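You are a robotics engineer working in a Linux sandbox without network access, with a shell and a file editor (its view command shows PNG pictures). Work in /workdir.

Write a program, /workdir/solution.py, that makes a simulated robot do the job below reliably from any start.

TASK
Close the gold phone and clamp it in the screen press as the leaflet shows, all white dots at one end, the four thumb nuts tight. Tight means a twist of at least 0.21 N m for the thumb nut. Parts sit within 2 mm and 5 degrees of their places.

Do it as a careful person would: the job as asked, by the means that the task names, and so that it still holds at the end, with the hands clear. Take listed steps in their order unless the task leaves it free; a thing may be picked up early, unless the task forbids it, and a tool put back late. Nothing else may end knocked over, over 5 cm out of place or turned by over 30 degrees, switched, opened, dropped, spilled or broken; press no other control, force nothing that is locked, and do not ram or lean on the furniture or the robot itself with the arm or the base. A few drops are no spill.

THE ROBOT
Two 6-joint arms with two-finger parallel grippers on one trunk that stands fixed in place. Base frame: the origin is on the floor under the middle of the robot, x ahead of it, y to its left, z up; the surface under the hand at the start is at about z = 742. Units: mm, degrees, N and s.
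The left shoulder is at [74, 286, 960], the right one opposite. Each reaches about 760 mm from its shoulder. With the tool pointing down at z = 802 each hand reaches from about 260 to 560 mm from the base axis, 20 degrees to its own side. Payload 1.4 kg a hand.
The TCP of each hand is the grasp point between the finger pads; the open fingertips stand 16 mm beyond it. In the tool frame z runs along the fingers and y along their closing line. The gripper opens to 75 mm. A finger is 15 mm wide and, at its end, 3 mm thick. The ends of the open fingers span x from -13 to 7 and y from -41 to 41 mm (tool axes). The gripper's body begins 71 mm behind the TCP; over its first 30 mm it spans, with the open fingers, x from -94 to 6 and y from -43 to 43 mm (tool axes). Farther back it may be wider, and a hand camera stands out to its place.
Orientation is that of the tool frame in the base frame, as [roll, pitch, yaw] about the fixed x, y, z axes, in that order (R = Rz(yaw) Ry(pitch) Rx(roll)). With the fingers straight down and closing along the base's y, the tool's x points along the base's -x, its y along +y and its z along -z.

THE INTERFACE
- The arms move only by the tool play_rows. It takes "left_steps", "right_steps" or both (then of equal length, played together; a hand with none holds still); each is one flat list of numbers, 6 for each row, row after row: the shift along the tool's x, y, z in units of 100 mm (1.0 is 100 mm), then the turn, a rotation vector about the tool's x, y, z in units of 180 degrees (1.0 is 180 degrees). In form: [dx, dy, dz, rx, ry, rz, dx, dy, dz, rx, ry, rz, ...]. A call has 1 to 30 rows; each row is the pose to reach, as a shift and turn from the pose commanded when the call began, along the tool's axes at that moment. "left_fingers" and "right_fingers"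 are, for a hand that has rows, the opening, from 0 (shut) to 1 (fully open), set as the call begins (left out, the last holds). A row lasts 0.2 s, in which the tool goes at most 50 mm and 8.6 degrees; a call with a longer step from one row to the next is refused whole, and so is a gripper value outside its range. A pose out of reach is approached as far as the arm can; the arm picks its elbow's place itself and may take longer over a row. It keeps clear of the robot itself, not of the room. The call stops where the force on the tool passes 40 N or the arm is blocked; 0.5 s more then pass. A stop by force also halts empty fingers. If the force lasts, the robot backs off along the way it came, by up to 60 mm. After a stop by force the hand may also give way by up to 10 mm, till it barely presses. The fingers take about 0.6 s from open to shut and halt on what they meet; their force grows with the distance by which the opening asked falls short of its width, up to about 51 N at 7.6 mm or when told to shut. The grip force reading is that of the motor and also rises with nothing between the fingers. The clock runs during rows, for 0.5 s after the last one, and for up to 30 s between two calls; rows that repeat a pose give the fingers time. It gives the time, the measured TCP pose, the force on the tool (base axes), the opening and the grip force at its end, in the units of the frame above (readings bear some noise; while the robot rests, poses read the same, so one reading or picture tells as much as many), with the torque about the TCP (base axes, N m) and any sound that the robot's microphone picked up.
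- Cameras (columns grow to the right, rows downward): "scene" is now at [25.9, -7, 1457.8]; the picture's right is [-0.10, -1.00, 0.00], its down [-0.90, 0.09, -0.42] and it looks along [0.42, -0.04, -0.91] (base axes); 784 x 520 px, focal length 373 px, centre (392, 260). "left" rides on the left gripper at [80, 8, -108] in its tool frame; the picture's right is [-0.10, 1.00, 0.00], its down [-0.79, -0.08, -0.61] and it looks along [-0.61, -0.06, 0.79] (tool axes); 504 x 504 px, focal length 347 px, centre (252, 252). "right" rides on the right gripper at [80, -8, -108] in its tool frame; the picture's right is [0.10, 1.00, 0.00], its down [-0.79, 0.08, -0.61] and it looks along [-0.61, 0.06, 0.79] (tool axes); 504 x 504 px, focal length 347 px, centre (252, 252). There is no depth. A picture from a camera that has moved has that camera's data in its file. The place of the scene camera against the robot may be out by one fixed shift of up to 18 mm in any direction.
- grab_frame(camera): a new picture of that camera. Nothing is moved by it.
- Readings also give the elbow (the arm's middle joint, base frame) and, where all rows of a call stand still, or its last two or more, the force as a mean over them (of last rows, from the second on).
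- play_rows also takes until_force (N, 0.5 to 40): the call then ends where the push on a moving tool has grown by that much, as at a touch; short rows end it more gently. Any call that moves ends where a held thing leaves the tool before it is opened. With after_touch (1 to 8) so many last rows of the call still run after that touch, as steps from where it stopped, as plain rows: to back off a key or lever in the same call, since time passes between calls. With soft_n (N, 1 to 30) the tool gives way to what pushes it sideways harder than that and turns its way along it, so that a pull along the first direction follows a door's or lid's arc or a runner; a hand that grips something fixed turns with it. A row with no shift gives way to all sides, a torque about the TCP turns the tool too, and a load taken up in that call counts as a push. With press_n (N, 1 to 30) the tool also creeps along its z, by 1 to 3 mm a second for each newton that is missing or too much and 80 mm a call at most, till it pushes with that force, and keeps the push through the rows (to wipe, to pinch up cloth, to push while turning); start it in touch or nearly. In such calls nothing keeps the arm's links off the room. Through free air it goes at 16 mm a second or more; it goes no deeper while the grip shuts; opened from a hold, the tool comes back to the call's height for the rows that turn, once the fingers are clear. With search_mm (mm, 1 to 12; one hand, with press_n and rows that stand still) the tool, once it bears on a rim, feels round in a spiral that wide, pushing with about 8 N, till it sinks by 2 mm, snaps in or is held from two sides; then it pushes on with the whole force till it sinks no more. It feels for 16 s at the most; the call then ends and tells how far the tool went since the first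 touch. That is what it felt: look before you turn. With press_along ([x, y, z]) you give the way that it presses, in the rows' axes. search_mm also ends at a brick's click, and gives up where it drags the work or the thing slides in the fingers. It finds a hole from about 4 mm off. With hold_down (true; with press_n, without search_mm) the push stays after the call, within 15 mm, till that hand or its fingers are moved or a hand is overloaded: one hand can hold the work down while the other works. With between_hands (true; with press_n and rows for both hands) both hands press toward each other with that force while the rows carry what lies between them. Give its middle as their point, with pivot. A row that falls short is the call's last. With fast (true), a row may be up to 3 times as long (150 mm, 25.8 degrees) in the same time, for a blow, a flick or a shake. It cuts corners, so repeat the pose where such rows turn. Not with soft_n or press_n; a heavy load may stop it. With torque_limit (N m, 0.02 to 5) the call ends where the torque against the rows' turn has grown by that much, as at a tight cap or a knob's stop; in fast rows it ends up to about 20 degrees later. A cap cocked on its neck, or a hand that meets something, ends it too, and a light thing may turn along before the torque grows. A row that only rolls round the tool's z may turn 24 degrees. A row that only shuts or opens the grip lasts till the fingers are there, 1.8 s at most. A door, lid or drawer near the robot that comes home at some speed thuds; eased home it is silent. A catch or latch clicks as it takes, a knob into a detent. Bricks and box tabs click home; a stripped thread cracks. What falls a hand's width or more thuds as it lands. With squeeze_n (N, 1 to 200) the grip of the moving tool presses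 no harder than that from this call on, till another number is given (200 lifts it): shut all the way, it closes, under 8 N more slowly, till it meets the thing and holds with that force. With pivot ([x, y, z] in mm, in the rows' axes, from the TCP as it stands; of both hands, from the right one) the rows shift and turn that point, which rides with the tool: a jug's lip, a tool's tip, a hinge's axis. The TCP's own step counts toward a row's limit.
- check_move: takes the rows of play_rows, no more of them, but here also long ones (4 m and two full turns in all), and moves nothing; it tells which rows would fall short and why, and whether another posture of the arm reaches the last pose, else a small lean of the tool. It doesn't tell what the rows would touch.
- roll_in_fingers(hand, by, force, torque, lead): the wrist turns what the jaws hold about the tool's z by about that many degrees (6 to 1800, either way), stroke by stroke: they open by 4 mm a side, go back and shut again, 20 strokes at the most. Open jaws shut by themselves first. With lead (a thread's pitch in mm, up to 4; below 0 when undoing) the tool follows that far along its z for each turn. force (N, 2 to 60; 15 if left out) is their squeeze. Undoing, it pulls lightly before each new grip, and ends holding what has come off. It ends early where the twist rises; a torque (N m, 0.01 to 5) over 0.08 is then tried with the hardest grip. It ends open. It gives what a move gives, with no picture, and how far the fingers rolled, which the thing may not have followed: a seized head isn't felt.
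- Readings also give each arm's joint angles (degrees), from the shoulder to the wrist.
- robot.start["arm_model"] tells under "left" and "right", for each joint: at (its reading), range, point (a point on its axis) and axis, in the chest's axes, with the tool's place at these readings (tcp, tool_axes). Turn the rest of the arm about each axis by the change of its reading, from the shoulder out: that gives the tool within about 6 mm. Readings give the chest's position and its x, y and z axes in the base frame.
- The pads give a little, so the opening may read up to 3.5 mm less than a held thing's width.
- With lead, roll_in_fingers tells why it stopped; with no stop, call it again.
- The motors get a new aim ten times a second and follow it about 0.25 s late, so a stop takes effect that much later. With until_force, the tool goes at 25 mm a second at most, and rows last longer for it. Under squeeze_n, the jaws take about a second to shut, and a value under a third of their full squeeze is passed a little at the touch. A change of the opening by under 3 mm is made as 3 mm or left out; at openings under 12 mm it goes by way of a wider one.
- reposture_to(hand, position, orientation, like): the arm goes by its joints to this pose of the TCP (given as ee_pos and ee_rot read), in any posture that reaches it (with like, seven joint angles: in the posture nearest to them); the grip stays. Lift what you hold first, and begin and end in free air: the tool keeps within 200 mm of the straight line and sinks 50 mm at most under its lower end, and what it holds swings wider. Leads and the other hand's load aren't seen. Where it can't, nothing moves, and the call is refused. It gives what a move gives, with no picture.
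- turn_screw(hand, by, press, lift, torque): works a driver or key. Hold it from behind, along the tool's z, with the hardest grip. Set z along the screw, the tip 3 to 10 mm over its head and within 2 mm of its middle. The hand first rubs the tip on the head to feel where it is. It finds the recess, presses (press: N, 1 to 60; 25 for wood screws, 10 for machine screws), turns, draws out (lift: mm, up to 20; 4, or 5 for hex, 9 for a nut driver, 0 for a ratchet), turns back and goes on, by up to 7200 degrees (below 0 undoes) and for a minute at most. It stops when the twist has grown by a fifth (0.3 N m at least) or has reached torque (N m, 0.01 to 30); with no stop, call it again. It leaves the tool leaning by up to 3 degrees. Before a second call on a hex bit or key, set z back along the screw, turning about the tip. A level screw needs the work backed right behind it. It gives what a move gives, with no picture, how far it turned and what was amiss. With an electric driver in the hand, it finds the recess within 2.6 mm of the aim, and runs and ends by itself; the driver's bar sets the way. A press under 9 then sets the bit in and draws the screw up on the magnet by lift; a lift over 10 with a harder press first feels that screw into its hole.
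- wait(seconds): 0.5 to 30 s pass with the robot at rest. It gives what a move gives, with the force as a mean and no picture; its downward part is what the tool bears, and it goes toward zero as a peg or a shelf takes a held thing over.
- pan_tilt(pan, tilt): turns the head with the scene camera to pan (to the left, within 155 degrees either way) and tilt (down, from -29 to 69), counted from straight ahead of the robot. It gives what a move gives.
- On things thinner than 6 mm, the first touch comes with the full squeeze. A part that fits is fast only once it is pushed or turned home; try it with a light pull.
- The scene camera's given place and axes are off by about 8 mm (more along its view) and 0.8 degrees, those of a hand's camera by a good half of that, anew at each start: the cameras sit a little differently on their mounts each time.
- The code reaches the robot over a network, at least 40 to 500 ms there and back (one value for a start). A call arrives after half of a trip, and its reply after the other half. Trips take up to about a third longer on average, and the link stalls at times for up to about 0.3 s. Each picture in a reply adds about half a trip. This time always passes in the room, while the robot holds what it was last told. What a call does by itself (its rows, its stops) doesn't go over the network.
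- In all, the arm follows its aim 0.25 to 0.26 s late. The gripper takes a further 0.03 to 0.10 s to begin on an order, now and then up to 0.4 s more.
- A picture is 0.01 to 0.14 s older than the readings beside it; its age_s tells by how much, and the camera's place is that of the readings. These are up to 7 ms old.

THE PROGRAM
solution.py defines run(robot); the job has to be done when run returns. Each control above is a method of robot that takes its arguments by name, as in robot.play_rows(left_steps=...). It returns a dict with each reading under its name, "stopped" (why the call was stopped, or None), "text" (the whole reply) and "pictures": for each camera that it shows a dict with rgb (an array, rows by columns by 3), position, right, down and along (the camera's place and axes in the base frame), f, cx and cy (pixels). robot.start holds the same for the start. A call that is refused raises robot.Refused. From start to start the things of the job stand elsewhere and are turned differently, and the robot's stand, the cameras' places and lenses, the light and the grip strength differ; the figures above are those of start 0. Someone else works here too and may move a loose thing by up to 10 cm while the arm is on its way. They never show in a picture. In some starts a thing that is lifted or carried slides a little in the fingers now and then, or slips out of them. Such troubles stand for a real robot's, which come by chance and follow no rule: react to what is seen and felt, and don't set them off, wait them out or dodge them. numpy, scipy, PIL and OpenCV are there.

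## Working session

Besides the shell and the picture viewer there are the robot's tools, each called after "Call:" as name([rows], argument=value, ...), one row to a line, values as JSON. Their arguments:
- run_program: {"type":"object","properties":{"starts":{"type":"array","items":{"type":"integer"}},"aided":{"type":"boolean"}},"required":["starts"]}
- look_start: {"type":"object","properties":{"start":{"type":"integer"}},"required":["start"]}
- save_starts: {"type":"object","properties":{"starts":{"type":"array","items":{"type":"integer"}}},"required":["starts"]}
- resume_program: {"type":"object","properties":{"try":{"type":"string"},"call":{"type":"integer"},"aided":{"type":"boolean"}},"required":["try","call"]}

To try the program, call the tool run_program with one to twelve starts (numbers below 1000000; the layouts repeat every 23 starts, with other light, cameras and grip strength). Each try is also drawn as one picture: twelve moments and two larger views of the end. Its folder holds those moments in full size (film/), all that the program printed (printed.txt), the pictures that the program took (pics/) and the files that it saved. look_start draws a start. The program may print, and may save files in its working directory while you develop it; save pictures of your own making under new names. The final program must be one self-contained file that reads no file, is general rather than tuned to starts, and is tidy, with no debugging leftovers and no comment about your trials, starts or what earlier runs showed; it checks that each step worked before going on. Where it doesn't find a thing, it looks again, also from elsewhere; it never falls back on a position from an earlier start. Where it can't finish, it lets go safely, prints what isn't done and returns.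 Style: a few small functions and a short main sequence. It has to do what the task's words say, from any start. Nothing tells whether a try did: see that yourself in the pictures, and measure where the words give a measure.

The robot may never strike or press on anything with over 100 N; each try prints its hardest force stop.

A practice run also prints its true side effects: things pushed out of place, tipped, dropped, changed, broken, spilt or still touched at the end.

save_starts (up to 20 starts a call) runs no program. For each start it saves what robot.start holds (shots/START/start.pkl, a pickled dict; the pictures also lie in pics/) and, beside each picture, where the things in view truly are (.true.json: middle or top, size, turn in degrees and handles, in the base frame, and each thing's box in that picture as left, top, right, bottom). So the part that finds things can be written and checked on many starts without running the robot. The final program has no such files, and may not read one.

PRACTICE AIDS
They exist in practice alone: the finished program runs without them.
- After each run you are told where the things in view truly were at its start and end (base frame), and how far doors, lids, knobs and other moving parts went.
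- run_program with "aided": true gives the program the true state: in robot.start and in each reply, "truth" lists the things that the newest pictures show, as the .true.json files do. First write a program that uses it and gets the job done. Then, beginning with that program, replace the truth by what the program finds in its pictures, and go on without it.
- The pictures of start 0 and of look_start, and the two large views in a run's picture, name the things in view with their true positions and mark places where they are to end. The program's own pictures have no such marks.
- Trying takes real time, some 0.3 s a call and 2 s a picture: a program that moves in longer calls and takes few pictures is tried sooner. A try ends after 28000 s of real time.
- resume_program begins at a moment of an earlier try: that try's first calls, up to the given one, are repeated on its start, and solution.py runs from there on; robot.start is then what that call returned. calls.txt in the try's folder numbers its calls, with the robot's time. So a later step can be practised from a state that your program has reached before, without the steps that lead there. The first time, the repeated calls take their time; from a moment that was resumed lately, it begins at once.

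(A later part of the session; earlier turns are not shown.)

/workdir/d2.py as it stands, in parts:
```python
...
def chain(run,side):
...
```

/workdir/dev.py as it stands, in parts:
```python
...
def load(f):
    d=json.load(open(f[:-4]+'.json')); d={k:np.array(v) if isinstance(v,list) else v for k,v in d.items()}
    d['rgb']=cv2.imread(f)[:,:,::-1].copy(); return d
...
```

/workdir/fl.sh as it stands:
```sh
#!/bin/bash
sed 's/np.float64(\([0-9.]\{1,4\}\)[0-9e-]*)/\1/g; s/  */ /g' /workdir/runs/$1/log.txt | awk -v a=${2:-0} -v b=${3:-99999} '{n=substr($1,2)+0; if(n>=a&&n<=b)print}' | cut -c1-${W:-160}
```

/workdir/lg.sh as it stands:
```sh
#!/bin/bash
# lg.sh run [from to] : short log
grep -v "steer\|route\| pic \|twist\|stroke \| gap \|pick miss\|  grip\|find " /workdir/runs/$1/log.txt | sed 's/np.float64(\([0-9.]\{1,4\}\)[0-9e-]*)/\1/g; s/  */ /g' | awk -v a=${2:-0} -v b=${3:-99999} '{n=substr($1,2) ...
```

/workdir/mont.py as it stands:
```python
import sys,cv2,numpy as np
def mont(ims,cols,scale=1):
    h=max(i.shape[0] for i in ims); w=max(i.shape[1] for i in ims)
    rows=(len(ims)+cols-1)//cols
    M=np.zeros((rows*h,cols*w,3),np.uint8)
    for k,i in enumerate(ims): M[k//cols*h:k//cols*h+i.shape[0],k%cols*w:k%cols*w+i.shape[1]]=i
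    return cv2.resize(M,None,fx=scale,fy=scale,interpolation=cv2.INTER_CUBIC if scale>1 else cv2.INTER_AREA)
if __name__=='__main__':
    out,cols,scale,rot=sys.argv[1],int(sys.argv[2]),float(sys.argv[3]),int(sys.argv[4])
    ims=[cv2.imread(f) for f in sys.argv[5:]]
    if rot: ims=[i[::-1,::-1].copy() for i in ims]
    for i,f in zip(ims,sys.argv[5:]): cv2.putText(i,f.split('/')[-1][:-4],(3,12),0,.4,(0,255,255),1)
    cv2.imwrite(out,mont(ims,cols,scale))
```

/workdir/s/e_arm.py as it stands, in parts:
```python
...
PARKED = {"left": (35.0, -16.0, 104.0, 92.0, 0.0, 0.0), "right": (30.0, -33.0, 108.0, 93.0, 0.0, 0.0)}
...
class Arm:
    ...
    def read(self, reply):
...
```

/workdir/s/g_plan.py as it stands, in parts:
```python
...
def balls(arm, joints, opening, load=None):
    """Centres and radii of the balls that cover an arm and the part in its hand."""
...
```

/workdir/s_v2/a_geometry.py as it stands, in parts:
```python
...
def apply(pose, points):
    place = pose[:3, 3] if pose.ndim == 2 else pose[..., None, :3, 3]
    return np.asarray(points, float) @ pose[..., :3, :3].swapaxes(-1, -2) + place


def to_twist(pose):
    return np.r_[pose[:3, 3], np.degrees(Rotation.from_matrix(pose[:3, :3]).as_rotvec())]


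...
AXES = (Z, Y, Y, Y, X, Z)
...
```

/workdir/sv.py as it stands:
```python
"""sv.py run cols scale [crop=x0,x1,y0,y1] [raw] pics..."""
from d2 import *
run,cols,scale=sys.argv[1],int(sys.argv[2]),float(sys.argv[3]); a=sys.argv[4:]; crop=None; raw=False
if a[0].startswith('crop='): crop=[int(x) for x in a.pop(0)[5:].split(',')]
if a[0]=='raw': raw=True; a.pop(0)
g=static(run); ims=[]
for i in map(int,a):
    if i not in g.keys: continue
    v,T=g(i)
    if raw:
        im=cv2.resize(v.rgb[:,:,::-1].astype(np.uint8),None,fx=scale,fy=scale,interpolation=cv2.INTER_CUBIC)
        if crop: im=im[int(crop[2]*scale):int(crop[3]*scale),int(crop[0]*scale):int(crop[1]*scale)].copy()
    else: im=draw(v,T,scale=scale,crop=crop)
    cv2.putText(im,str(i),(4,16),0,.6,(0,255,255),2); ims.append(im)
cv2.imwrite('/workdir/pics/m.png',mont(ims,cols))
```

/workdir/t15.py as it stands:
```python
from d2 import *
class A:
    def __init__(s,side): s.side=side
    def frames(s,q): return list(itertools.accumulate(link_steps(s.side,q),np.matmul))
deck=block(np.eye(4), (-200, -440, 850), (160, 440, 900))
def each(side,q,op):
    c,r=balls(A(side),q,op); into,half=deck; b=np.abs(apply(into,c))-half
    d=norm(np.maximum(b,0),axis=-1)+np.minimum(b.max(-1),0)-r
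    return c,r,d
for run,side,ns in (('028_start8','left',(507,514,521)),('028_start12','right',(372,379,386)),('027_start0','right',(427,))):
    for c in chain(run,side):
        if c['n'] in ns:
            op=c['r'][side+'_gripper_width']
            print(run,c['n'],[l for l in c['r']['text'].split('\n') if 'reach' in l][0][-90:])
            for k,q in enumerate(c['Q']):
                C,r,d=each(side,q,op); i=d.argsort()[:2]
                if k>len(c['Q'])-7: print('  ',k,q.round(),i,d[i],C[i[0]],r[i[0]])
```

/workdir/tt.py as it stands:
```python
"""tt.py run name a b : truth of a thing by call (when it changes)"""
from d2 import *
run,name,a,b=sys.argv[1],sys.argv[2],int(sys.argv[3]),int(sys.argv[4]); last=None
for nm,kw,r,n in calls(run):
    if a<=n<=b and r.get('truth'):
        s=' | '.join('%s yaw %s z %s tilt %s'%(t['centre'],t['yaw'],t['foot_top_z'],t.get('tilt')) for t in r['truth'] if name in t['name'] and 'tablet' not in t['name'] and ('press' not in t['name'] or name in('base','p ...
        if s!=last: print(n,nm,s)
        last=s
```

View /workdir/pics/m.png

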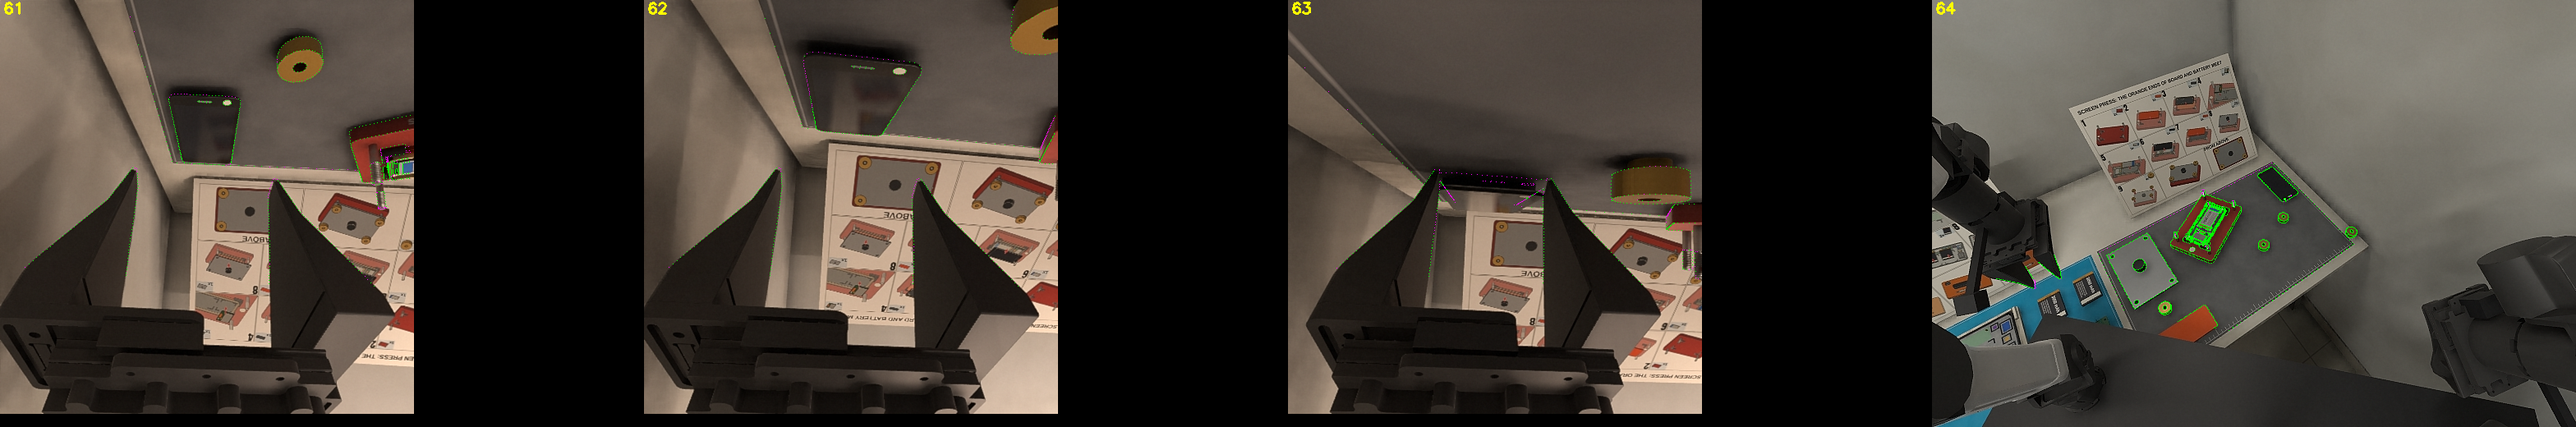

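```bash
cd /workdir && python3 - <<'E' 2>&1 | tail -40
from d2 import *
for c in chain('028_start13','right'):
    if c['n']==271:
        print(c['Q'].round(1)); print(c['r']['text'][:1500]); print({k:v for k,v in c['kw'].items() if 'steps' not in k})
E
```

```text
 [ 24.8  70.3  26.7  48.2 -14.9 -13.2]
 [ 25.   65.2  32.1  48.9 -14.3 -12.7]
 [ 25.3  56.6  41.   50.1 -13.4 -11.8]
 [ 25.7  48.   49.8  51.3 -12.4 -10.9]
 [ 26.   39.4  58.7  52.4 -11.4 -10.1]
 [ 26.4  30.8  67.6  53.6 -10.4  -9.2]
 [ 26.7  22.2  76.5  54.8  -9.4  -8.3]
 [ 27.1  13.6  85.4  55.9  -8.4  -7.5]
 [ 27.4   5.   94.3  57.1  -7.4  -6.6]
 [ 28.   -2.7  97.1  64.4  -5.9  -5.2]
 [ 28.5 -10.5  99.9  71.7  -4.3  -3.8]
 [ 29.1 -18.2 102.8  78.9  -2.7  -2.4]
 [ 29.6 -26.  105.6  86.2  -1.1  -1. ]
 [ 29.9 -30.2 107.1  90.2  -0.3  -0.3]
 [ 30.1 -32.5 108.   92.4   0.2   0.1]
 [ 30.2 -33.7 108.4  93.5   0.4   0.4]]
time_s: 403.0
left_ee_pos: [188.3, 389.5, 981.9]
left_ee_rot: [179.7, -0.3, -145.4]
left_wrist_force: [0.7, 0.1, 0.8]
left_torque: [-0.01, 0.02, 0.04]
left_gripper_width: 39.1
left_finger_force: 0.2
left_joint angles: [-34.5, -15.4, 0.0, 117.5, 78.3, 90.3, 0.1]
left_elbow: [18.9, 272.0, 1215.0]
right_ee_pos: [207.3, -219.5, 1001.1]
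right_ee_rot: [-179.3, 22.0, -149.0]
right_wrist_force: [-0.6, 1.0, -2.1]
right_torque: [0.03, -0.01, -0.05]
right_gripper_width: 28.1
right_finger_force: 0.1
right_joint angles: [29.1, -33.6, 0.0, 123.5, 68.1, 90.0, -1.8]
right_elbow: [-49.8, -361.1, 1179.8]
right joints allow a turn about the tool's z of: [140.0, -130.0]
chest position: [0.2, 0.0, 960.1]
chest axes: [[1.0, 0.0, 0.0], [0.0, 1.0, 0.0], [0.0, 0.0, 1.0]]
head pan, tilt: [10.0, 55.0]
stops so far: 1
stopped in row 16 (right hand): the arm was blocked; the commanded pose is now the measured one
{'fast': np.True_}
```

```bash
cd /workdir && cat > t16.py <<'E'
exec(open('t15.py').read().split('for run,side')[0])
def selfgap(side,q,op=40):
    a=A(side); F=a.frames(np.array(q,float)); c,r=balls(a,np.array(q,float),op); L=apply(inv(F[2]),c[7:])
    i=(L[:,0]-r[7:]).argmin(); return i+7,L[i].round(),r[7+i]
if __name__=='__main__':
  for q in ([32,-36,121,82,0,-5],[33,-34,120,82,1,-6],PARKED['right'],PARKED['left'],[30,-30,102,90,0,0],[-34,9,141,30,0,45],[-35,-16,128,68,0,61]): print(q,selfgap('right',q))
  for run in sorted(glob.glob('runs/02[78]_start*')):
    run=run[5:]; m=sorted(glob.glob(f'runs/{run}/mark_*.pkl'),key=lambda f:int(f.split('_')[-1][:-4]))
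    if not m: continue
    s=pickle.load(open(m[-1],'rb')); off=np.array([to_twist(s['nodes'][13+k][2])[3+AXES[k]] for k in range(6)])
    L=np.array([c['Q'][-1]-c['q'] for c in chain(run,'right') if np.abs(c['Q'][-1]-PARKED['right']).max()<1.5])
    print(run,off.round(1),selfgap('right',PARKED['right']+off)[1],len(L),L[:,2].max().round(1),L[:,3].max().round(1),L[:,3].min().round(1))
E
python3 t16.py 2>&1 | tail -40
```

```text
[32, -36, 121, 82, 0, -5] (np.int64(34), array([ 48., -12.,  75.]), np.float64(24.0))
[33, -34, 120, 82, 1, -6] (np.int64(34), array([ 52., -15.,  76.]), np.float64(24.0))
(30.0, -33.0, 108.0, 93.0, 0.0, 0.0) (np.int64(34), array([ 74.,   0., 121.]), np.float64(24.0))
(35.0, -16.0, 104.0, 92.0, 0.0, 0.0) (np.int64(34), array([ 85.,   0., 124.]), np.float64(24.0))
[30, -30, 102, 90, 0, 0] (np.int64(34), array([ 93.,  -0., 121.]), np.float64(24.0))
[-34, 9, 141, 30, 0, 45] (np.int64(34), array([ 85.,  93., -65.]), np.float64(24.0))
[-35, -16, 128, 68, 0, 61] (np.int64(34), array([104., 115.,  11.]), np.float64(24.0))
027_start0 [ 0.4  1.2  0.6  3.1 -0.1 -2.1] [ 69.  -5. 129.] 26 0.4 11.7 -0.3
027_start11 [-0.2  1.3 -0.   3.2 -0.1 -0.2] [ 70.  -0. 130.] 12 0.9 0.4 -0.8
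027_start2 [-0.9  0.7 -0.4  1.9 -0.6  1.7] [ 72.   4. 127.] 3 0.5 0.6 -0.1
027_start3 [ 0.4  0.8  0.2  0.5 -0.8 -1.1] [ 72.  -2. 122.] 9 0.5 0.8 -0.6
027_start4 [-0.3  1.   0.2 -5.8 -1.8 -3. ] [ 81.  -5. 104.] 18 0.5 0.9 -1.1
027_start5 [-0.6  0.9  0.2 -2.1 -2.2 -2.3] [ 75.  -4. 114.] 14 0.9 0.7 -0.1
027_start6 [-0.5 -0.   1.3  6.3 -0.6  2.4] [ 65.   6. 138.] 7 0.8 0.6 -0.7
027_start7 [-0.2  0.7 -0.2 -2.4 -1.4  2.1] [ 77.   6. 114.] 14 0.3 0.9 -0.7
028_start10 [ 0.4  0.8  0.5  0.4  1.7 -3.8] [ 72. -10. 122.] 12 0.4 0.7 -0.7
028_start12 [-0.1  0.3  0.4  1.8 -1.2 -4.5] [ 71.  -9. 125.] 11 0.6 1.2 -0.7
028_start13 [ 0.3  1.2  0.1 -8.8  1.4  0.2] [85. -1. 96.] 7 1.5 11.6 -1.6
028_start14 [-0.3  0.9 -0.3  1.7 -1.2 -5.7] [ 73. -12. 126.] 8 0.3 0.9 -0.7
028_start15 [-0.5  1.4  0.5  0.4 -1.3 -0.8] [ 72.  -1. 121.] 8 0.6 0.6 -0.7
028_start16 [-0.3  1.4  0.4 -0.8 -0.3 -1.4] [ 73.  -3. 118.] 10 0.5 0.4 -0.6
028_start17 [ 0.3  1.   0.5 -3.9 -1.1 -6.6] [ 78. -14. 109.] 7 0.7 0.6 -0.6
028_start20 [-0.6  0.9  1.   0.7 -1.4 -0.5] [ 70.   0. 122.] 14 0.5 0.9 -0.8
028_start8 [-0.1  0.9  0.7 -0.6 -0.9  0.1] [ 72.   1. 118.] 6 0.3 0.5 -0.5
028_start9 [-0.   1.   0.2  4.2 -1.7 -3.7] [ 69.  -7. 133.] 6 0.2 0.5 -1.0
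```

```bash
cd /workdir && W=130 ./lg.sh 028_start12 140 330 | grep -v "second\|vantage" | head -50; echo; W=130 ./lg.sh 028_start20 150 380 | grep -v "second\|vantage" | head -50
```

```text
[145 226s] TROUBLE the battery is not where it was
[145 226s] MARK trouble
[152 235s] plan battery right via off 2 az -0 lean 8 0.02 0.38 2.01 [ 32. 60. 50. 60. -2. -18.] [ 49. 40. 88. 47. -6. -67.]
[167 257s] held [-0.55 -0. -0.19 0.06 -0.38 0.16] 0.94
[176 270s] plan battery left direct off -11 az 180 lean 16 0.01 0.38 0.47 [-47. 43. 84. 43. 4. 8.] [-21. 59. 48. 64. 7. 24.]
[188 288s] held [-0.4 -0.09 0.53 -0.6 0.22 0.01] 0.98
[202 306s] misfit battery [ 1.41 0.51 0.94 0.18 -0.92 0.14] 0.99
[220 325s] misfit battery [ 1.55 0.34 0.86 -0. -1.45 0.16] 0.99
[239 346s] misfit battery [ 1.86 0.3 0.94 0.25 -1.61 -0.04] 0.99
[250 358s] misfit battery [ 2.15 0.17 0.77 -0.12 -1.14 -0.1 ] 0.99
[250 358s] TROUBLE the battery does not go down
[250 358s] MARK trouble
[259 371s] plan battery left direct off -11 az 180 lean 16 0.01 0.36 0.45 [-49. 50. 70. 49. -1. -8.] [-21. 59. 48. 64. 8. 24.]
[270 385s] held [-2.73 -0.02 0.97 -0.49 -0.53 -0.23] 0.99
[284 402s] misfit battery [ 1.46 1.16 1.69 0.62 -0.37 0.14] 1.00
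[300 420s] misfit battery [ 1.71 0.83 1.07 0.24 -0.61 0.24] 0.99
[313 434s] misfit battery [ 0.17 0.02 -0.61 -0.1 -0.47 0.05] 0.98
[316 437s] misfit battery [ 0.49 -0.07 -0.45 -0.13 -0.39 0.02] 0.95
[316 437s] MARK battery
[316 437s] plan screen right via off -42 az 180 lean 40 1.24 0.28 4.15 [ 16. 71. 33. 38. -20. -21.] [ 46. 29. 121. -7. 20. 29.]
[327 456s] held [ 0.55 0.25 0.59 0.41 -0.23 0.78] 0.67

[158 265s] misfit board [ 1.16 0.88 1.35 0.21 0.51 -0.15] 0.87
[170 280s] misfit board [-0.49 -0.09 0.08 0.02 0.81 -0.15] 0.89
[173 284s] misfit board [ 0.22 -0.28 0.17 0.13 0.61 -0.62] 0.94
[173 284s] MARK board
[173 284s] push battery left 28.00 27.11 [-50.93 -1.79 -1.72] [-32.13 -54.19 -0. ] -51.16 48.00 [-32. 78. 31. 25. -6. -58.] -0.11
[173 284s] push battery right 25.43 24.68 [-6.01 27.15 -2.47] [-47.95 -26.94 -0. ] -118.57 35.00 [ 21. 68. 41. 34. 4. -45.] -0.56
[192 324s] MARK pushed
[192 324s] push battery left 24.62 24.50 [-50.92 -1.76 -2. ] [-39.66 -48.95 -0. ] -59.52 55.00 [-34. 70. 52. 4. -6. -57.] -0.20
[192 324s] push battery right 23.62 23.00 [-6. 27.19 -2.01] [-51.35 -19.69 -0. ] -126.92 35.00 [17. 62. 52. 31. 11. 15.] -0.54
[209 359s] MARK pushed
[209 359s] plan battery right via off 11 az -0 lean 16 0.22 0.51 2.49 [ 16. 65. 39. 63. -11. -49.] [ 39. 47. 75. 59. -15. -96.]
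[220 379s] held [ 0.07 -0.03 0.64 0.1 -0.45 -0.06] 0.94
[228 393s] plan battery left direct off -11 az 180 lean 16 0.01 0.51 0.62 [-44. 48. 75. 43. 2. 0.] [-16. 61. 43. 63. 10. 27.]
[238 412s] held [ 1.13 0.03 0.39 -0.07 0.52 -0.02] 0.99
[257 439s] misfit battery [ 1.6 0.37 1.27 0.53 -1.09 0.03] 0.99
[273 459s] misfit battery [ 1.05 0.4 1. 0.73 -1.34 -0.04] 0.99
[292 483s] misfit battery [ 2.39 0.27 1.06 0.5 -1.38 -0.21] 0.98
[309 505s] misfit battery [ 0.49 1.16 1.67 0.5 -0.11 -0.23] 0.99
[309 505s] TROUBLE the battery does not go down
[309 505s] MARK trouble
[319 522s] plan battery left direct off -11 az 180 lean 16 0.01 0.51 0.62 [-40. 44. 81. 40. -1. -10.] [-16. 61. 43. 63. 9. 27.]
[331 537s] held [0.67 0.02 0.33 0.11 0.22 0.01] 0.99
[350 564s] misfit battery [-0.29 0.24 -0.18 0.38 0.04 -0.11] 0.92
[353 568s] misfit battery [-0.18 0.28 0.1 0.26 -0.01 -0.11] 0.94
[353 568s] MARK battery
[353 568s] plan screen right via off -60 az 180 lean 48 1.91 0.36 5.42 [ 17. 75. 30. 29. -20. -18.] [ 41. 38. 111. -18. -3. -3.]
[367 593s] held [ 1.59 -0.37 0.7 -0.27 0.11 -0.02] 0.60
[376 608s] plan screen left direct off -4 az 180 lean 16 0.01 0.35 0.47 [-33. 55. 59. 63. -14. -79.] [-15. 58. 49. 60. 10. 28.]
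```

```bash
cd /workdir && W=110 ./fl.sh 028_start12 190 251 | grep -v "route" | sed 's/robot:[0-9./]* //g' | head -90
```

```text
[191 293s] pic 47 mat:0.83/8 base:0.93/123 scree:0.92/45 phone:0.94/230 batte:0.98
[192 296s] steer [ 0.67 -0.42 -1.39 0. 0.24 -0.1 ]
[193 296s] pic 48 mat:0.84/5 base:0.91/137 phone:0.89/226 batte:0.99/137 nut:1.00/
[193 296s] steer [ 0.17 -0.21 -3.17 0.02 0.24 -0.06]
[194 297s] steer [-0.12 -0.65 -0.23 0.02 0.1 -0.13]
[195 298s] steer [-0.62 0.06 1.08 0.09 0.31 -0.05]
[196 300s] steer [-0.22 -0.45 0.54 0.09 0.17 -0.13]
[196 300s] steer [-0.21 -0.44 -3.76 0.09 0.17 -0.13]
[197 301s] steer [-2.61 1.15 -3.42 0.3 0.81 -0.09]
[198 302s] steer [-1.51 0.56 -2.24 0.23 0.6 -0.07]
[199 303s] steer [-1.51 0.45 -1.94 0.23 0.6 -0.07]
[200 304s] steer [-1.41 0.46 -1.94 0.23 0.6 -0.07]
[202 306s] pic 49 base:0.89/131 phone:0.84/235 batte:0.99/138 nut:0.76/24 board:0.
[202 306s] misfit battery [ 1.41 0.51 0.94 0.18 -0.92 0.14] 0.99
[202 306s] steer [-1.08 0.58 4.72 0.59 0.74 -0.13]
[203 307s] steer [ 1.42 0.33 3.87 0.53 0.38 -0.19]
[204 308s] steer [ 0.92 -0.18 3.33 0.39 0.52 -0.24]
[205 310s] steer [ 0.22 -0.29 1.25 0.46 0.73 -0.26]
[206 310s] pic 50 base:0.91/142 phone:0.89/238 batte:0.99/138 nut:1.00/26 board:0.
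[206 310s] steer [ 0.83 -0.62 -0.41 0.68 0.82 -0.18]
[207 311s] steer [-1.07 0.24 -0.35 0.96 1.11 -0.17]
[208 312s] steer [ 1.33 -0.31 0.47 0.82 0.83 -0.15]
[209 314s] steer [ 0.02 0.17 1.25 0.96 1.11 -0.07]
[210 315s] steer [ 0.22 0.38 1.05 0.96 1.11 -0.07]
[211 316s] steer [-0.66 -0.76 0.94 0.75 1.18 -0.22]
[212 317s] steer [ 1.03 0.33 0.94 0.68 0.96 -0. ]
[213 318s] steer [ 0.33 -0.63 0.93 0.68 0.96 -0.2 ]
[214 319s] steer [-0.57 -0.36 -5.23 1.02 1.04 -0.14]
[215 321s] steer [-2.17 1.76 -4.53 1.24 1.53 -0.07]
[216 322s] steer [-1.25 0.05 -2.19 0.83 1.24 -0.22]
[217 323s] steer [-0.56 0.97 -1.4 0.96 0.97 -0.04]
[218 324s] steer [-0.96 -0.06 -1.42 0.89 1.04 -0.17]
[220 325s] pic 51 base:0.89/132 phone:0.86/233 batte:0.99/138 nut:0.99/26 board:0.
[220 325s] misfit battery [ 1.55 0.34 0.86 -0. -1.45 0.16] 0.99
[220 325s] steer [-0.98 0.64 4.9 1.11 0.94 -0.15]
[221 327s] steer [ 0.91 -0.33 3.68 0.95 0.53 -0.02]
[222 328s] steer [1.3 0.61 3.29 0.95 0.52 0.08]
[223 329s] steer [ 2.02 -1.7 1.79 0.53 0.38 -0.09]
[224 330s] steer [ 2.31 -0.15 2.31 0.6 0.31 0.14]
[225 330s] pic 52 base:0.90/143 phone:0.90/227 batte:0.99/138 nut:0.93/24 board:0.
[225 330s] steer [ 2.3 -1.44 0.47 0.6 0.35 -0.02]
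[226 332s] steer [-0.81 0.82 -1.21 1.09 0.98 0.08]
[227 333s] steer [ 0.21 -0.96 -0.01 0.54 0.84 -0.02]
[228 335s] steer [-0.8 0.33 -0.02 0.89 1.05 0.03]
[229 336s] steer [ 1.21 -0.65 1.52 0.68 0.7 -0.06]
[230 337s] steer [ 0.41 -0.56 1.17 0.68 0.84 -0.09]
[231 338s] steer [ 1.3 -0.43 1.09 0.74 0.77 0.04]
[232 339s] steer [ 0.5 -0.57 0.76 0.82 0.84 -0.06]
[233 340s] steer [-0.49 -0.3 -4.82 1.09 0.99 -0.02]
[234 342s] steer [-1.19 0.72 -2.47 1.17 1.33 0.04]
[235 343s] steer [-1.08 -1.34 -1.91 1.03 1.19 -0.17]
[236 344s] steer [-0.59 0.64 -1.31 1.03 1.19 0.03]
[237 345s] steer [-0.88 -0.61 -1.31 1.03 1.19 -0.07]
[239 346s] pic 53 base:0.90/132 phone:0.86/234 batte:0.99/138 nut:0.96/24 board:0.
[239 346s] misfit battery [ 1.86 0.3 0.94 0.25 -1.61 -0.04] 0.99
[240 348s] steer [ 1.05 -1.69 1.3 -0.21 -0.32 -0.09]
[241 348s] pic 54 base:0.90/147 phone:0.89/237 batte:0.99/139 nut:0.96/19 board:0.
[241 348s] steer [ 1.57 -2.24 -0.68 -0.19 -0.29 -0.08]
[242 349s] steer [-1.44 -0.03 -1.68 -0.11 0.48 0.02]
[243 351s] steer [ 0.56 -1.25 0.01 0.01 -0.08 0.03]
[244 352s] steer [-0.44 -0.14 1.02 0.09 0.13 0.01]
[244 352s] steer [-0.43 -0.14 -3.28 0.09 0.13 0.01]
[245 353s] steer [-1.34 0.85 -3.29 0.44 0.35 0.06]
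[246 354s] steer [-1.63 -0.49 -2.29 0.3 0.34 -0.07]
[247 355s] steer [-0.84 0.55 -1.87 0.37 0.27 0.05]
[248 356s] steer [-1.24 -0.08 -1.77 0.37 0.27 -0.05]
[250 358s] pic 55 base:0.89/133 phone:0.85/240 batte:0.99/139 nut:0.99/21 board:0.
[250 358s] misfit battery [ 2.15 0.17 0.77 -0.12 -1.14 -0.1 ] 0.99
[250 358s] TROUBLE the battery does not go down
[250 358s] MARK trouble
```

```bash
cd /workdir && cat > att.py <<'E'
import re,glob,sys,collections
S=collections.defaultdict(list)
for f in sorted(sum([glob.glob(f'runs/{r}_start*/log.txt') for r in sys.argv[1:]],[])):
    n=0
    for l in open(f):
        if ' misfit ' in l: n+=1
        m=re.search(r'MARK (pad|phone|board|battery|screen|plate|nut)\b',l)
        if m: S[m[1]].append(n-1); n=0
for k,v in S.items(): print(k,''.join(str(min(x,9)) for x in v))
E
python3 att.py 027 028; W=130 ./lg.sh 028_start13 490 600 | grep -v "second\|vantage" | head -20;  W=130 ./lg.sh 028_start20 860 970 | grep -v "second\|vantage" | head -20
```

```text
pad 1121112121122113122131112131111
phone 111111111111111124
board 2121123121111421
battery 12632445317314122522
screen 112311111224111
plate 11111111111111
nut 111111112112112131111612121111111111111211152111111
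[502 778s] misfit nut [ 0.96 -1.77 9.12 0.2 0.38 -0.04] 0.09
[522 802s] misfit nut [ 2.11 -2.46 9.24 0.37 -0.07 -0.02] 0.04
[542 825s] misfit nut [ 1.53 -0.36 8.99 0.75 0.06 -0.04] 0.08
[542 825s] TROUBLE the nut does not go down
[542 825s] MARK trouble
[559 850s] plan nut left direct off -2 az 150 lean 8 0.01 0.01 0.02 [-36. 36. 95. 40. -1. 7.] [-22. 28. 95. 49. 0. 19.]
[571 868s] held [ 0.63 0.03 1.92 -0.11 0.49 -0.16] 0.87
[588 889s] misfit nut [ 2.17 -0.16 6.59 0.18 0.24 -0.2 ] 0.76
[599 901s] misfit nut [ 0.2 -0.04 0. 0.11 0.57 0.18] 0.72
[872 1470s] misfit nut [ 6.23 1.94 7.82 0.35 -1.38 0.39] 0.83
[894 1498s] misfit nut [ 4.33 3.48 8.26 -0.03 0.27 0.67] 0.79
[916 1526s] misfit nut [ 4.48 1.45 7.96 0.15 -0.79 0.08] 0.79
[916 1526s] TROUBLE the nut does not go down
[916 1526s] MARK trouble
[925 1540s] plan nut left direct off -7 az 150 lean 32 0.37 0.31 0.96 [-32. 66. 42. 41. -1. -5.] [-24. 51. 60. 39. -3. -8.]
[940 1567s] held [ 1.37 0.01 0.53 -0.49 1.48 0.51] 0.81
[958 1591s] misfit nut [-0.09 0.12 0.79 0.39 0.52 0.06] 0.88
[961 1594s] misfit nut [-0.01 -0.12 0.85 0.04 -0.09 -0. ] 0.99
[961 1594s] MARK nut
[961 1594s] strokes 0.13 left 13 24.00
```

```bash
cd /workdir; W=140 ./fl.sh 028_start13 462 504 | grep -v "route\|steer" | sed 's/robot:[0-9./]* //g'; python3 tt.py 028_start13 nut 470 506 | cut -c1-260 | tail -8;  W=140 ./fl.sh 028_start20 835 873 | grep -v "route" | sed 's/robot:[0-9./]* //g' | tail -42
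```

```text
[462 726s] vantage 0.55 320.00 24.00 100.00
[464 729s] pic 104 mat:0.80/14 base:0.00/7 plate:0.00/6 nut:0.98/75 nut:0.94/73
[466 732s] pic 105 mat:0.82/9 nut:0.96/74 nut:0.82/73
[468 735s] pick miss [-1.5 0.74 -0.11 0.26 0. 0.11]
[469 737s] grip nut 28.00 27.20
[470 737s] pic 106 mat:0.84/7 nut:0.94/61 nut:0.72/58
[470 737s] held [-2.17 0.06 0.95 0.07 -0.04 -0.01] 0.94
[473 743s] pic 107 mat:0.67/9 base:0.83/121 plate:0.73/162 nut:0.91/71 nut:0.87/61 nut:0.86/15
[475 745s] pic 108 mat:0.74/7 base:0.71/120 plate:0.68/142 nut:0.79/53 nut:0.87/61
[488 761s] pic 109 mat:0.95/7 base:0.65/109 plate:0.66/134 nut:0.77/62 nut:0.06/50
[488 761s] pic 109 mat:0.93/7 base:0.64/109 plate:0.68/133 nut:0.78/62 nut:0.02/59
[488 761s] second look [0.06, 0.65] [0.02, 0.63]
[488 761s] misfit nut [ 5.76 -3.34 2.18 -0.56 -1.24 0.17] 0.06
[490 763s] pic 110 mat:0.84/8 base:0.68/120 plate:0.68/145 nut:0.86/66 nut:0.06/52
[490 763s] pic 110 mat:0.98/8 base:0.69/120 plate:0.67/144 nut:0.86/65 nut:0.04/59
[490 763s] second look [0.06, 0.68] [0.03, 0.68]
[502 778s] pic 111 mat:1.00/7 base:0.72/115 plate:0.69/145 nut:0.85/64 nut:0.09/51
[502 778s] pic 111 mat:1.00/7 base:0.70/115 plate:0.69/144 nut:0.86/65 nut:0.02/52
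[502 778s] second look [0.09, 0.71] [0.01, 0.70]
[502 778s] misfit nut [ 0.96 -1.77 9.12 0.2 0.38 -0.04] 0.09
[503 778s] pic 112 mat:1.00/7 base:0.71/114 plate:0.66/145 nut:0.82/65 nut:0.09/51
[503 778s] pic 112 mat:1.00/7 base:0.70/114 plate:0.65/145 nut:0.83/65 nut:0.02/51
[503 778s] second look [0.08, 0.70] [0.01, 0.69]
486 play_rows [394.0, 182.0, 801.0] yaw 16.0 z [783.0, 818.0] tilt 41 | [549.0, 239.0, 790.0] yaw -17.0 z [783.0, 798.0] tilt 0 | [521.0, -163.0, 747.0] yaw 107.0 z [740.0, 755.0] tilt 0 | [240.0, 247.0, 749.0] yaw 143.0 z [742.0, 757.0] tilt 0
489 play_rows [389.0, 184.0, 809.0] yaw 17.0 z [791.0, 827.0] tilt 42 | [549.0, 239.0, 790.0] yaw -17.0 z [783.0, 798.0] tilt 0 | [521.0, -163.0, 747.0] yaw 107.0 z [740.0, 755.0] tilt 0 | [240.0, 247.0, 749.0] yaw 143.0 z [742.0, 757.0] tilt 0
491 play_rows [388.0, 182.0, 808.0] yaw 16.0 z [790.0, 826.0] tilt 42 | [549.0, 239.0, 790.0] yaw -17.0 z [783.0, 798.0] tilt 0 | [521.0, -163.0, 747.0] yaw 107.0 z [740.0, 755.0] tilt 0 | [240.0, 247.0, 749.0] yaw 143.0 z [742.0, 757.0] tilt 0
492 play_rows [388.0, 183.0, 808.0] yaw 16.0 z [790.0, 826.0] tilt 42 | [549.0, 239.0, 790.0] yaw -17.0 z [783.0, 798.0] tilt 0 | [521.0, -163.0, 747.0] yaw 107.0 z [740.0, 755.0] tilt 0 | [240.0, 247.0, 749.0] yaw 143.0 z [742.0, 757.0] tilt 0
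493 play_rows [388.0, 182.0, 808.0] yaw 16.0 z [790.0, 826.0] tilt 42 | [549.0, 239.0, 790.0] yaw -17.0 z [783.0, 798.0] tilt 0 | [521.0, -163.0, 747.0] yaw 107.0 z [740.0, 755.0] tilt 0 | [240.0, 247.0, 749.0] yaw 143.0 z [742.0, 757.0] tilt 0
495 play_rows [388.0, 182.0, 808.0] yaw 16.0 z [790.0, 826.0] tilt 43 | [549.0, 239.0, 790.0] yaw -17.0 z [783.0, 798.0] tilt 0 | [521.0, -163.0, 747.0] yaw 107.0 z [740.0, 755.0] tilt 0 | [240.0, 247.0, 749.0] yaw 143.0 z [742.0, 757.0] tilt 0
496 play_rows [389.0, 182.0, 808.0] yaw 17.0 z [790.0, 826.0] tilt 43 | [549.0, 239.0, 790.0] yaw -17.0 z [783.0, 798.0] tilt 0 | [521.0, -163.0, 747.0] yaw 107.0 z [740.0, 755.0] tilt 0 | [240.0, 247.0, 749.0] yaw 143.0 z [742.0, 757.0] tilt 0
499 play_rows [389.0, 182.0, 808.0] yaw 17.0 z [790.0, 826.0] tilt 44 | [549.0, 239.0, 790.0] yaw -17.0 z [783.0, 798.0] tilt 0 | [521.0, -163.0, 747.0] yaw 107.0 z [740.0, 755.0] tilt 0 | [240.0, 247.0, 749.0] yaw 143.0 z [742.0, 757.0] tilt 0
[835 1423s] pic 134 mat:1.00/5 base:0.81/113 plate:0.70/146 nut:0.68/50 nut:0.84/71 nut:0.73/47
[835 1423s] second look [0.72, 0.61] [0.72, 0.80]
[836 1426s] steer [ 0.45 1.34 0.19 0.19 -0.17 0.28]
[837 1426s] pic 135 mat:1.00/5 base:0.63/111 plate:0.68/134 pad:0.00/24 nut:0.94/20 nut:0.70/69 nut:0.82/40
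[837 1426s] pic 135 mat:1.00/5 base:0.75/118 plate:0.68/135 pad:0.00/19 nut:0.94/20 nut:0.73/69 nut:0.81/40
[837 1426s] second look [0.82, 0.63] [0.80, 0.74]
[837 1426s] steer [ 2.81 0.53 -1.67 0.11 -0.15 0.22]
[838 1428s] steer [1.59 0.7 1.74 0.38 0.11 0.24]
[839 1429s] steer [-0.64 -0.11 0.16 0.01 0.72 0.27]
[840 1431s] steer [-0.17 -1.19 0.19 -0.11 0.74 0.1 ]
[841 1432s] steer [-1.23 0.19 0.35 -0.05 0.67 0.2 ]
[842 1433s] steer [-0.93 -0.11 0.23 -0.27 0.46 0.04]
[843 1435s] steer [ 0.16 -0.6 0.22 -0.2 0.39 -0.06]
[844 1436s] steer [0.79 0.4 1.36 0.01 0.17 0.05]
[846 1439s] steer [-0.72 0.13 -3.21 -0.13 0.32 0.04]
[847 1440s] steer [-0.25 -0.96 -3.48 -0.2 0.39 -0.06]
[848 1441s] steer [-0.84 -0.57 -3.08 -0.19 0.39 0.14]
[849 1443s] steer [-1.6 -2.53 -3.13 -0.2 0.52 0.11]
[851 1445s] steer [-3.53 -3.61 -7.93 -0.69 1.02 -0.09]
[852 1447s] steer [-3.63 -3.51 -8.09 -0.72 1.27 0.04]
[853 1448s] steer [-3.92 -3.12 -8.2 -0.77 1.22 0.07]
[854 1449s] steer [-3.25 -4. -8.18 -0.67 1.32 -0.1 ]
[855 1451s] steer [-4.21 -2.72 -8.3 -0.85 1.29 -0.03]
[857 1452s] pic 136 mat:1.00/5 base:0.73/104 plate:0.65/127 pad:0.02/30 nut:0.77/69 nut:0.84/47
[857 1452s] misfit nut [ 5.35 2.69 8.19 0.5 -1.51 0.25] 0.84
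[858 1454s] steer [-1.62 -1.52 1.68 -0.31 0.47 -0.14]
[859 1454s] pic 137 mat:1.00/5 base:0.73/108 plate:0.66/131 pad:0.03/32 nut:0.96/18 nut:0.81/69 nut:0.77/37
[859 1454s] steer [-1.05 -1.49 0.47 -0.29 0.37 -0.55]
[860 1456s] steer [ 1.23 0.42 1.65 0.34 -0.29 -0.14]
[861 1457s] steer [ 0.41 0.1 -0.01 0.42 0.06 0.02]
[861 1457s] steer [ 0.41 0.1 -5.01 0.42 0.06 0.02]
[862 1458s] steer [-0.01 -0.55 -3.18 0.29 0.21 0.02]
[863 1460s] steer [-0.3 -0.45 -3.07 0.22 0.28 0.02]
[864 1461s] steer [-0.65 -1.73 -3.03 0.14 0.48 -0.02]
[866 1464s] steer [-2.93 -4.69 -6.96 -0.78 1.26 -0.25]
[867 1465s] steer [-4.29 -2.92 -7.89 -0.79 1.26 -0.15]
[868 1466s] steer [-3.8 -3.41 -7.57 -0.8 1.38 -0.09]
[869 1468s] steer [-3.99 -3.11 -7.48 -0.67 1.36 -0.02]
[870 1469s] steer [-4.09 -2.91 -7.49 -0.73 1.31 -0.09]
[872 1470s] pic 138 mat:1.00/5 base:0.74/104 plate:0.65/126 pad:0.06/31 nut:0.79/69 nut:0.83/47
[872 1470s] misfit nut [ 6.23 1.94 7.82 0.35 -1.38 0.39] 0.83
[873 1472s] steer [-3.12 -2.6 2.22 -0.62 0.6 0.01]
```

```bash
cd /workdir && python3 sv.py 028_start20 3 3 crop=150,360,90,290 135 137 138 2>&1 | tail -3; python3 tt.py 028_start20 nut 835 872 | cut -c1-260 | awk -F'|' '{print $1 "|" $3 "|" $4}' | tail -22 | cut -c1-200; W=140 ./lg.sh 028_start20 770 835
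```

```text
835 grab_frame [528.0, 237.0, 791.0] yaw -77.0 z [783.0, 798.0] tilt 0 | [563.0, 70.0, 836.0] yaw -157.0 z [828.0, 843.0] tilt 0 | [463.0, 174.0, 790.0] yaw -41.0 z [783.0, 798.0] tilt 0
836 play_rows [528.0, 237.0, 791.0] yaw -77.0 z [783.0, 798.0] tilt 0 | [562.0, 70.0, 807.0] yaw -157.0 z [800.0, 815.0] tilt 0 | [463.0, 174.0, 790.0] yaw -41.0 z [783.0, 798.0] tilt 0
838 play_rows [528.0, 237.0, 791.0] yaw -77.0 z [783.0, 798.0] tilt 0 | [563.0, 70.0, 804.0] yaw -157.0 z [797.0, 812.0] tilt 0 | [463.0, 174.0, 790.0] yaw -41.0 z [783.0, 798.0] tilt 0
839 play_rows [528.0, 237.0, 791.0] yaw -77.0 z [783.0, 798.0] tilt 0 | [565.0, 72.0, 805.0] yaw -157.0 z [797.0, 813.0] tilt 1 | [463.0, 174.0, 790.0] yaw -41.0 z [783.0, 798.0] tilt 0
843 play_rows [528.0, 237.0, 791.0] yaw -77.0 z [783.0, 798.0] tilt 0 | [564.0, 72.0, 805.0] yaw -157.0 z [797.0, 813.0] tilt 1 | [463.0, 174.0, 790.0] yaw -41.0 z [783.0, 798.0] tilt 0
844 play_rows [528.0, 237.0, 791.0] yaw -77.0 z [783.0, 798.0] tilt 0 | [564.0, 71.0, 805.0] yaw -157.0 z [797.0, 812.0] tilt 1 | [463.0, 174.0, 790.0] yaw -41.0 z [783.0, 798.0] tilt 0
845 play_rows [528.0, 237.0, 791.0] yaw -77.0 z [783.0, 798.0] tilt 0 | [564.0, 72.0, 809.0] yaw -157.0 z [801.0, 817.0] tilt 1 | [463.0, 174.0, 790.0] yaw -41.0 z [783.0, 798.0] tilt 0
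846 play_rows [528.0, 237.0, 791.0] yaw -77.0 z [783.0, 798.0] tilt 0 | [565.0, 72.0, 805.0] yaw -157.0 z [797.0, 813.0] tilt 1 | [463.0, 174.0, 790.0] yaw -41.0 z [783.0, 798.0] tilt 0
848 play_rows [528.0, 237.0, 791.0] yaw -77.0 z [783.0, 798.0] tilt 0 | [565.0, 73.0, 805.0] yaw -157.0 z [797.0, 813.0] tilt 1 | [463.0, 174.0, 790.0] yaw -41.0 z [783.0, 798.0] tilt 0
849 play_rows [528.0, 237.0, 791.0] yaw -77.0 z [783.0, 798.0] tilt 0 | [567.0, 73.0, 805.0] yaw -157.0 z [797.0, 813.0] tilt 1 | [463.0, 174.0, 790.0] yaw -41.0 z [783.0, 798.0] tilt 0
851 play_rows [528.0, 237.0, 791.0] yaw -77.0 z [783.0, 798.0] tilt 0 | [568.0, 75.0, 805.0] yaw -157.0 z [797.0, 813.0] tilt 1 | [463.0, 174.0, 790.0] yaw -41.0 z [783.0, 798.0] tilt 0
852 play_rows [528.0, 237.0, 791.0] yaw -77.0 z [783.0, 798.0] tilt 0 | [569.0, 75.0, 805.0] yaw -157.0 z [797.0, 813.0] tilt 2 | [463.0, 174.0, 790.0] yaw -41.0 z [783.0, 798.0] tilt 0
858 play_rows [528.0, 237.0, 791.0] yaw -77.0 z [783.0, 798.0] tilt 0 | [565.0, 73.0, 805.0] yaw -157.0 z [797.0, 813.0] tilt 1 | [463.0, 174.0, 790.0] yaw -41.0 z [783.0, 798.0] tilt 0
860 play_rows [528.0, 237.0, 791.0] yaw -77.0 z [783.0, 798.0] tilt 0 | [563.0, 70.0, 804.0] yaw -157.0 z [796.0, 812.0] tilt 0 | [463.0, 174.0, 790.0] yaw -41.0 z [783.0, 798.0] tilt 0
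861 play_rows [528.0, 237.0, 791.0] yaw -77.0 z [783.0, 798.0] tilt 0 | [565.0, 70.0, 805.0] yaw -157.0 z [798.0, 813.0] tilt 0 | [463.0, 174.0, 790.0] yaw -41.0 z [783.0, 798.0] tilt 0
862 play_rows [528.0, 237.0, 791.0] yaw -77.0 z [783.0, 798.0] tilt 0 | [566.0, 71.0, 805.0] yaw -157.0 z [798.0, 813.0] tilt 0 | [463.0, 174.0, 790.0] yaw -41.0 z [783.0, 798.0] tilt 0
863 play_rows [528.0, 237.0, 791.0] yaw -77.0 z [783.0, 798.0] tilt 0 | [566.0, 71.0, 805.0] yaw -157.0 z [797.0, 813.0] tilt 0 | [463.0, 174.0, 790.0] yaw -41.0 z [783.0, 798.0] tilt 0
864 play_rows [528.0, 237.0, 791.0] yaw -77.0 z [783.0, 798.0] tilt 0 | [567.0, 71.0, 805.0] yaw -157.0 z [797.0, 813.0] tilt 1 | [463.0, 174.0, 790.0] yaw -41.0 z [783.0, 798.0] tilt 0
866 play_rows [528.0, 237.0, 791.0] yaw -77.0 z [783.0, 798.0] tilt 0 | [569.0, 74.0, 805.0] yaw -157.0 z [797.0, 813.0] tilt 1 | [463.0, 174.0, 790.0] yaw -41.0 z [783.0, 798.0] tilt 0
872 grab_frame [528.0, 237.0, 791.0] yaw -77.0 z [783.0, 798.0] tilt 0 | [569.0, 74.0, 805.0] yaw -157.0 z [797.0, 813.0] tilt 2 | [463.0, 174.0, 790.0] yaw -41.0 z [783.0, 798.0] tilt 0
[778 1289s] misfit nut [ 0.44 -0.26 -0.19 0.53 0.45 -0.23] 0.85
[781 1292s] misfit nut [ 0.51 -0.37 -0.03 0.15 0. -0.31] 0.91
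[781 1292s] MARK nut
[781 1292s] strokes 0.04 left 31 8.00
[817 1391s] behind 0.49 0.75
[818 1394s] MARK run down
[818 1394s] plan nut right direct off -9 az -150 lean 40 0.22 0.30 1.49 [21. 47. 83. 8. -3. -4.] [36. 60. 46. 33. -5. -6.]
[820 1399s] vantage 0.54 20.00 24.00 100.00
[824 1406s] second look [0.94, 0.57] [0.94, 0.58]
[832 1418s] second look [0.91, 0.60] [0.91, 0.60]
[832 1418s] held [ 1.66 -0.02 1.38 -0.08 0.43 -0.17] 0.91
[835 1423s] second look [0.72, 0.61] [0.72, 0.80]
```

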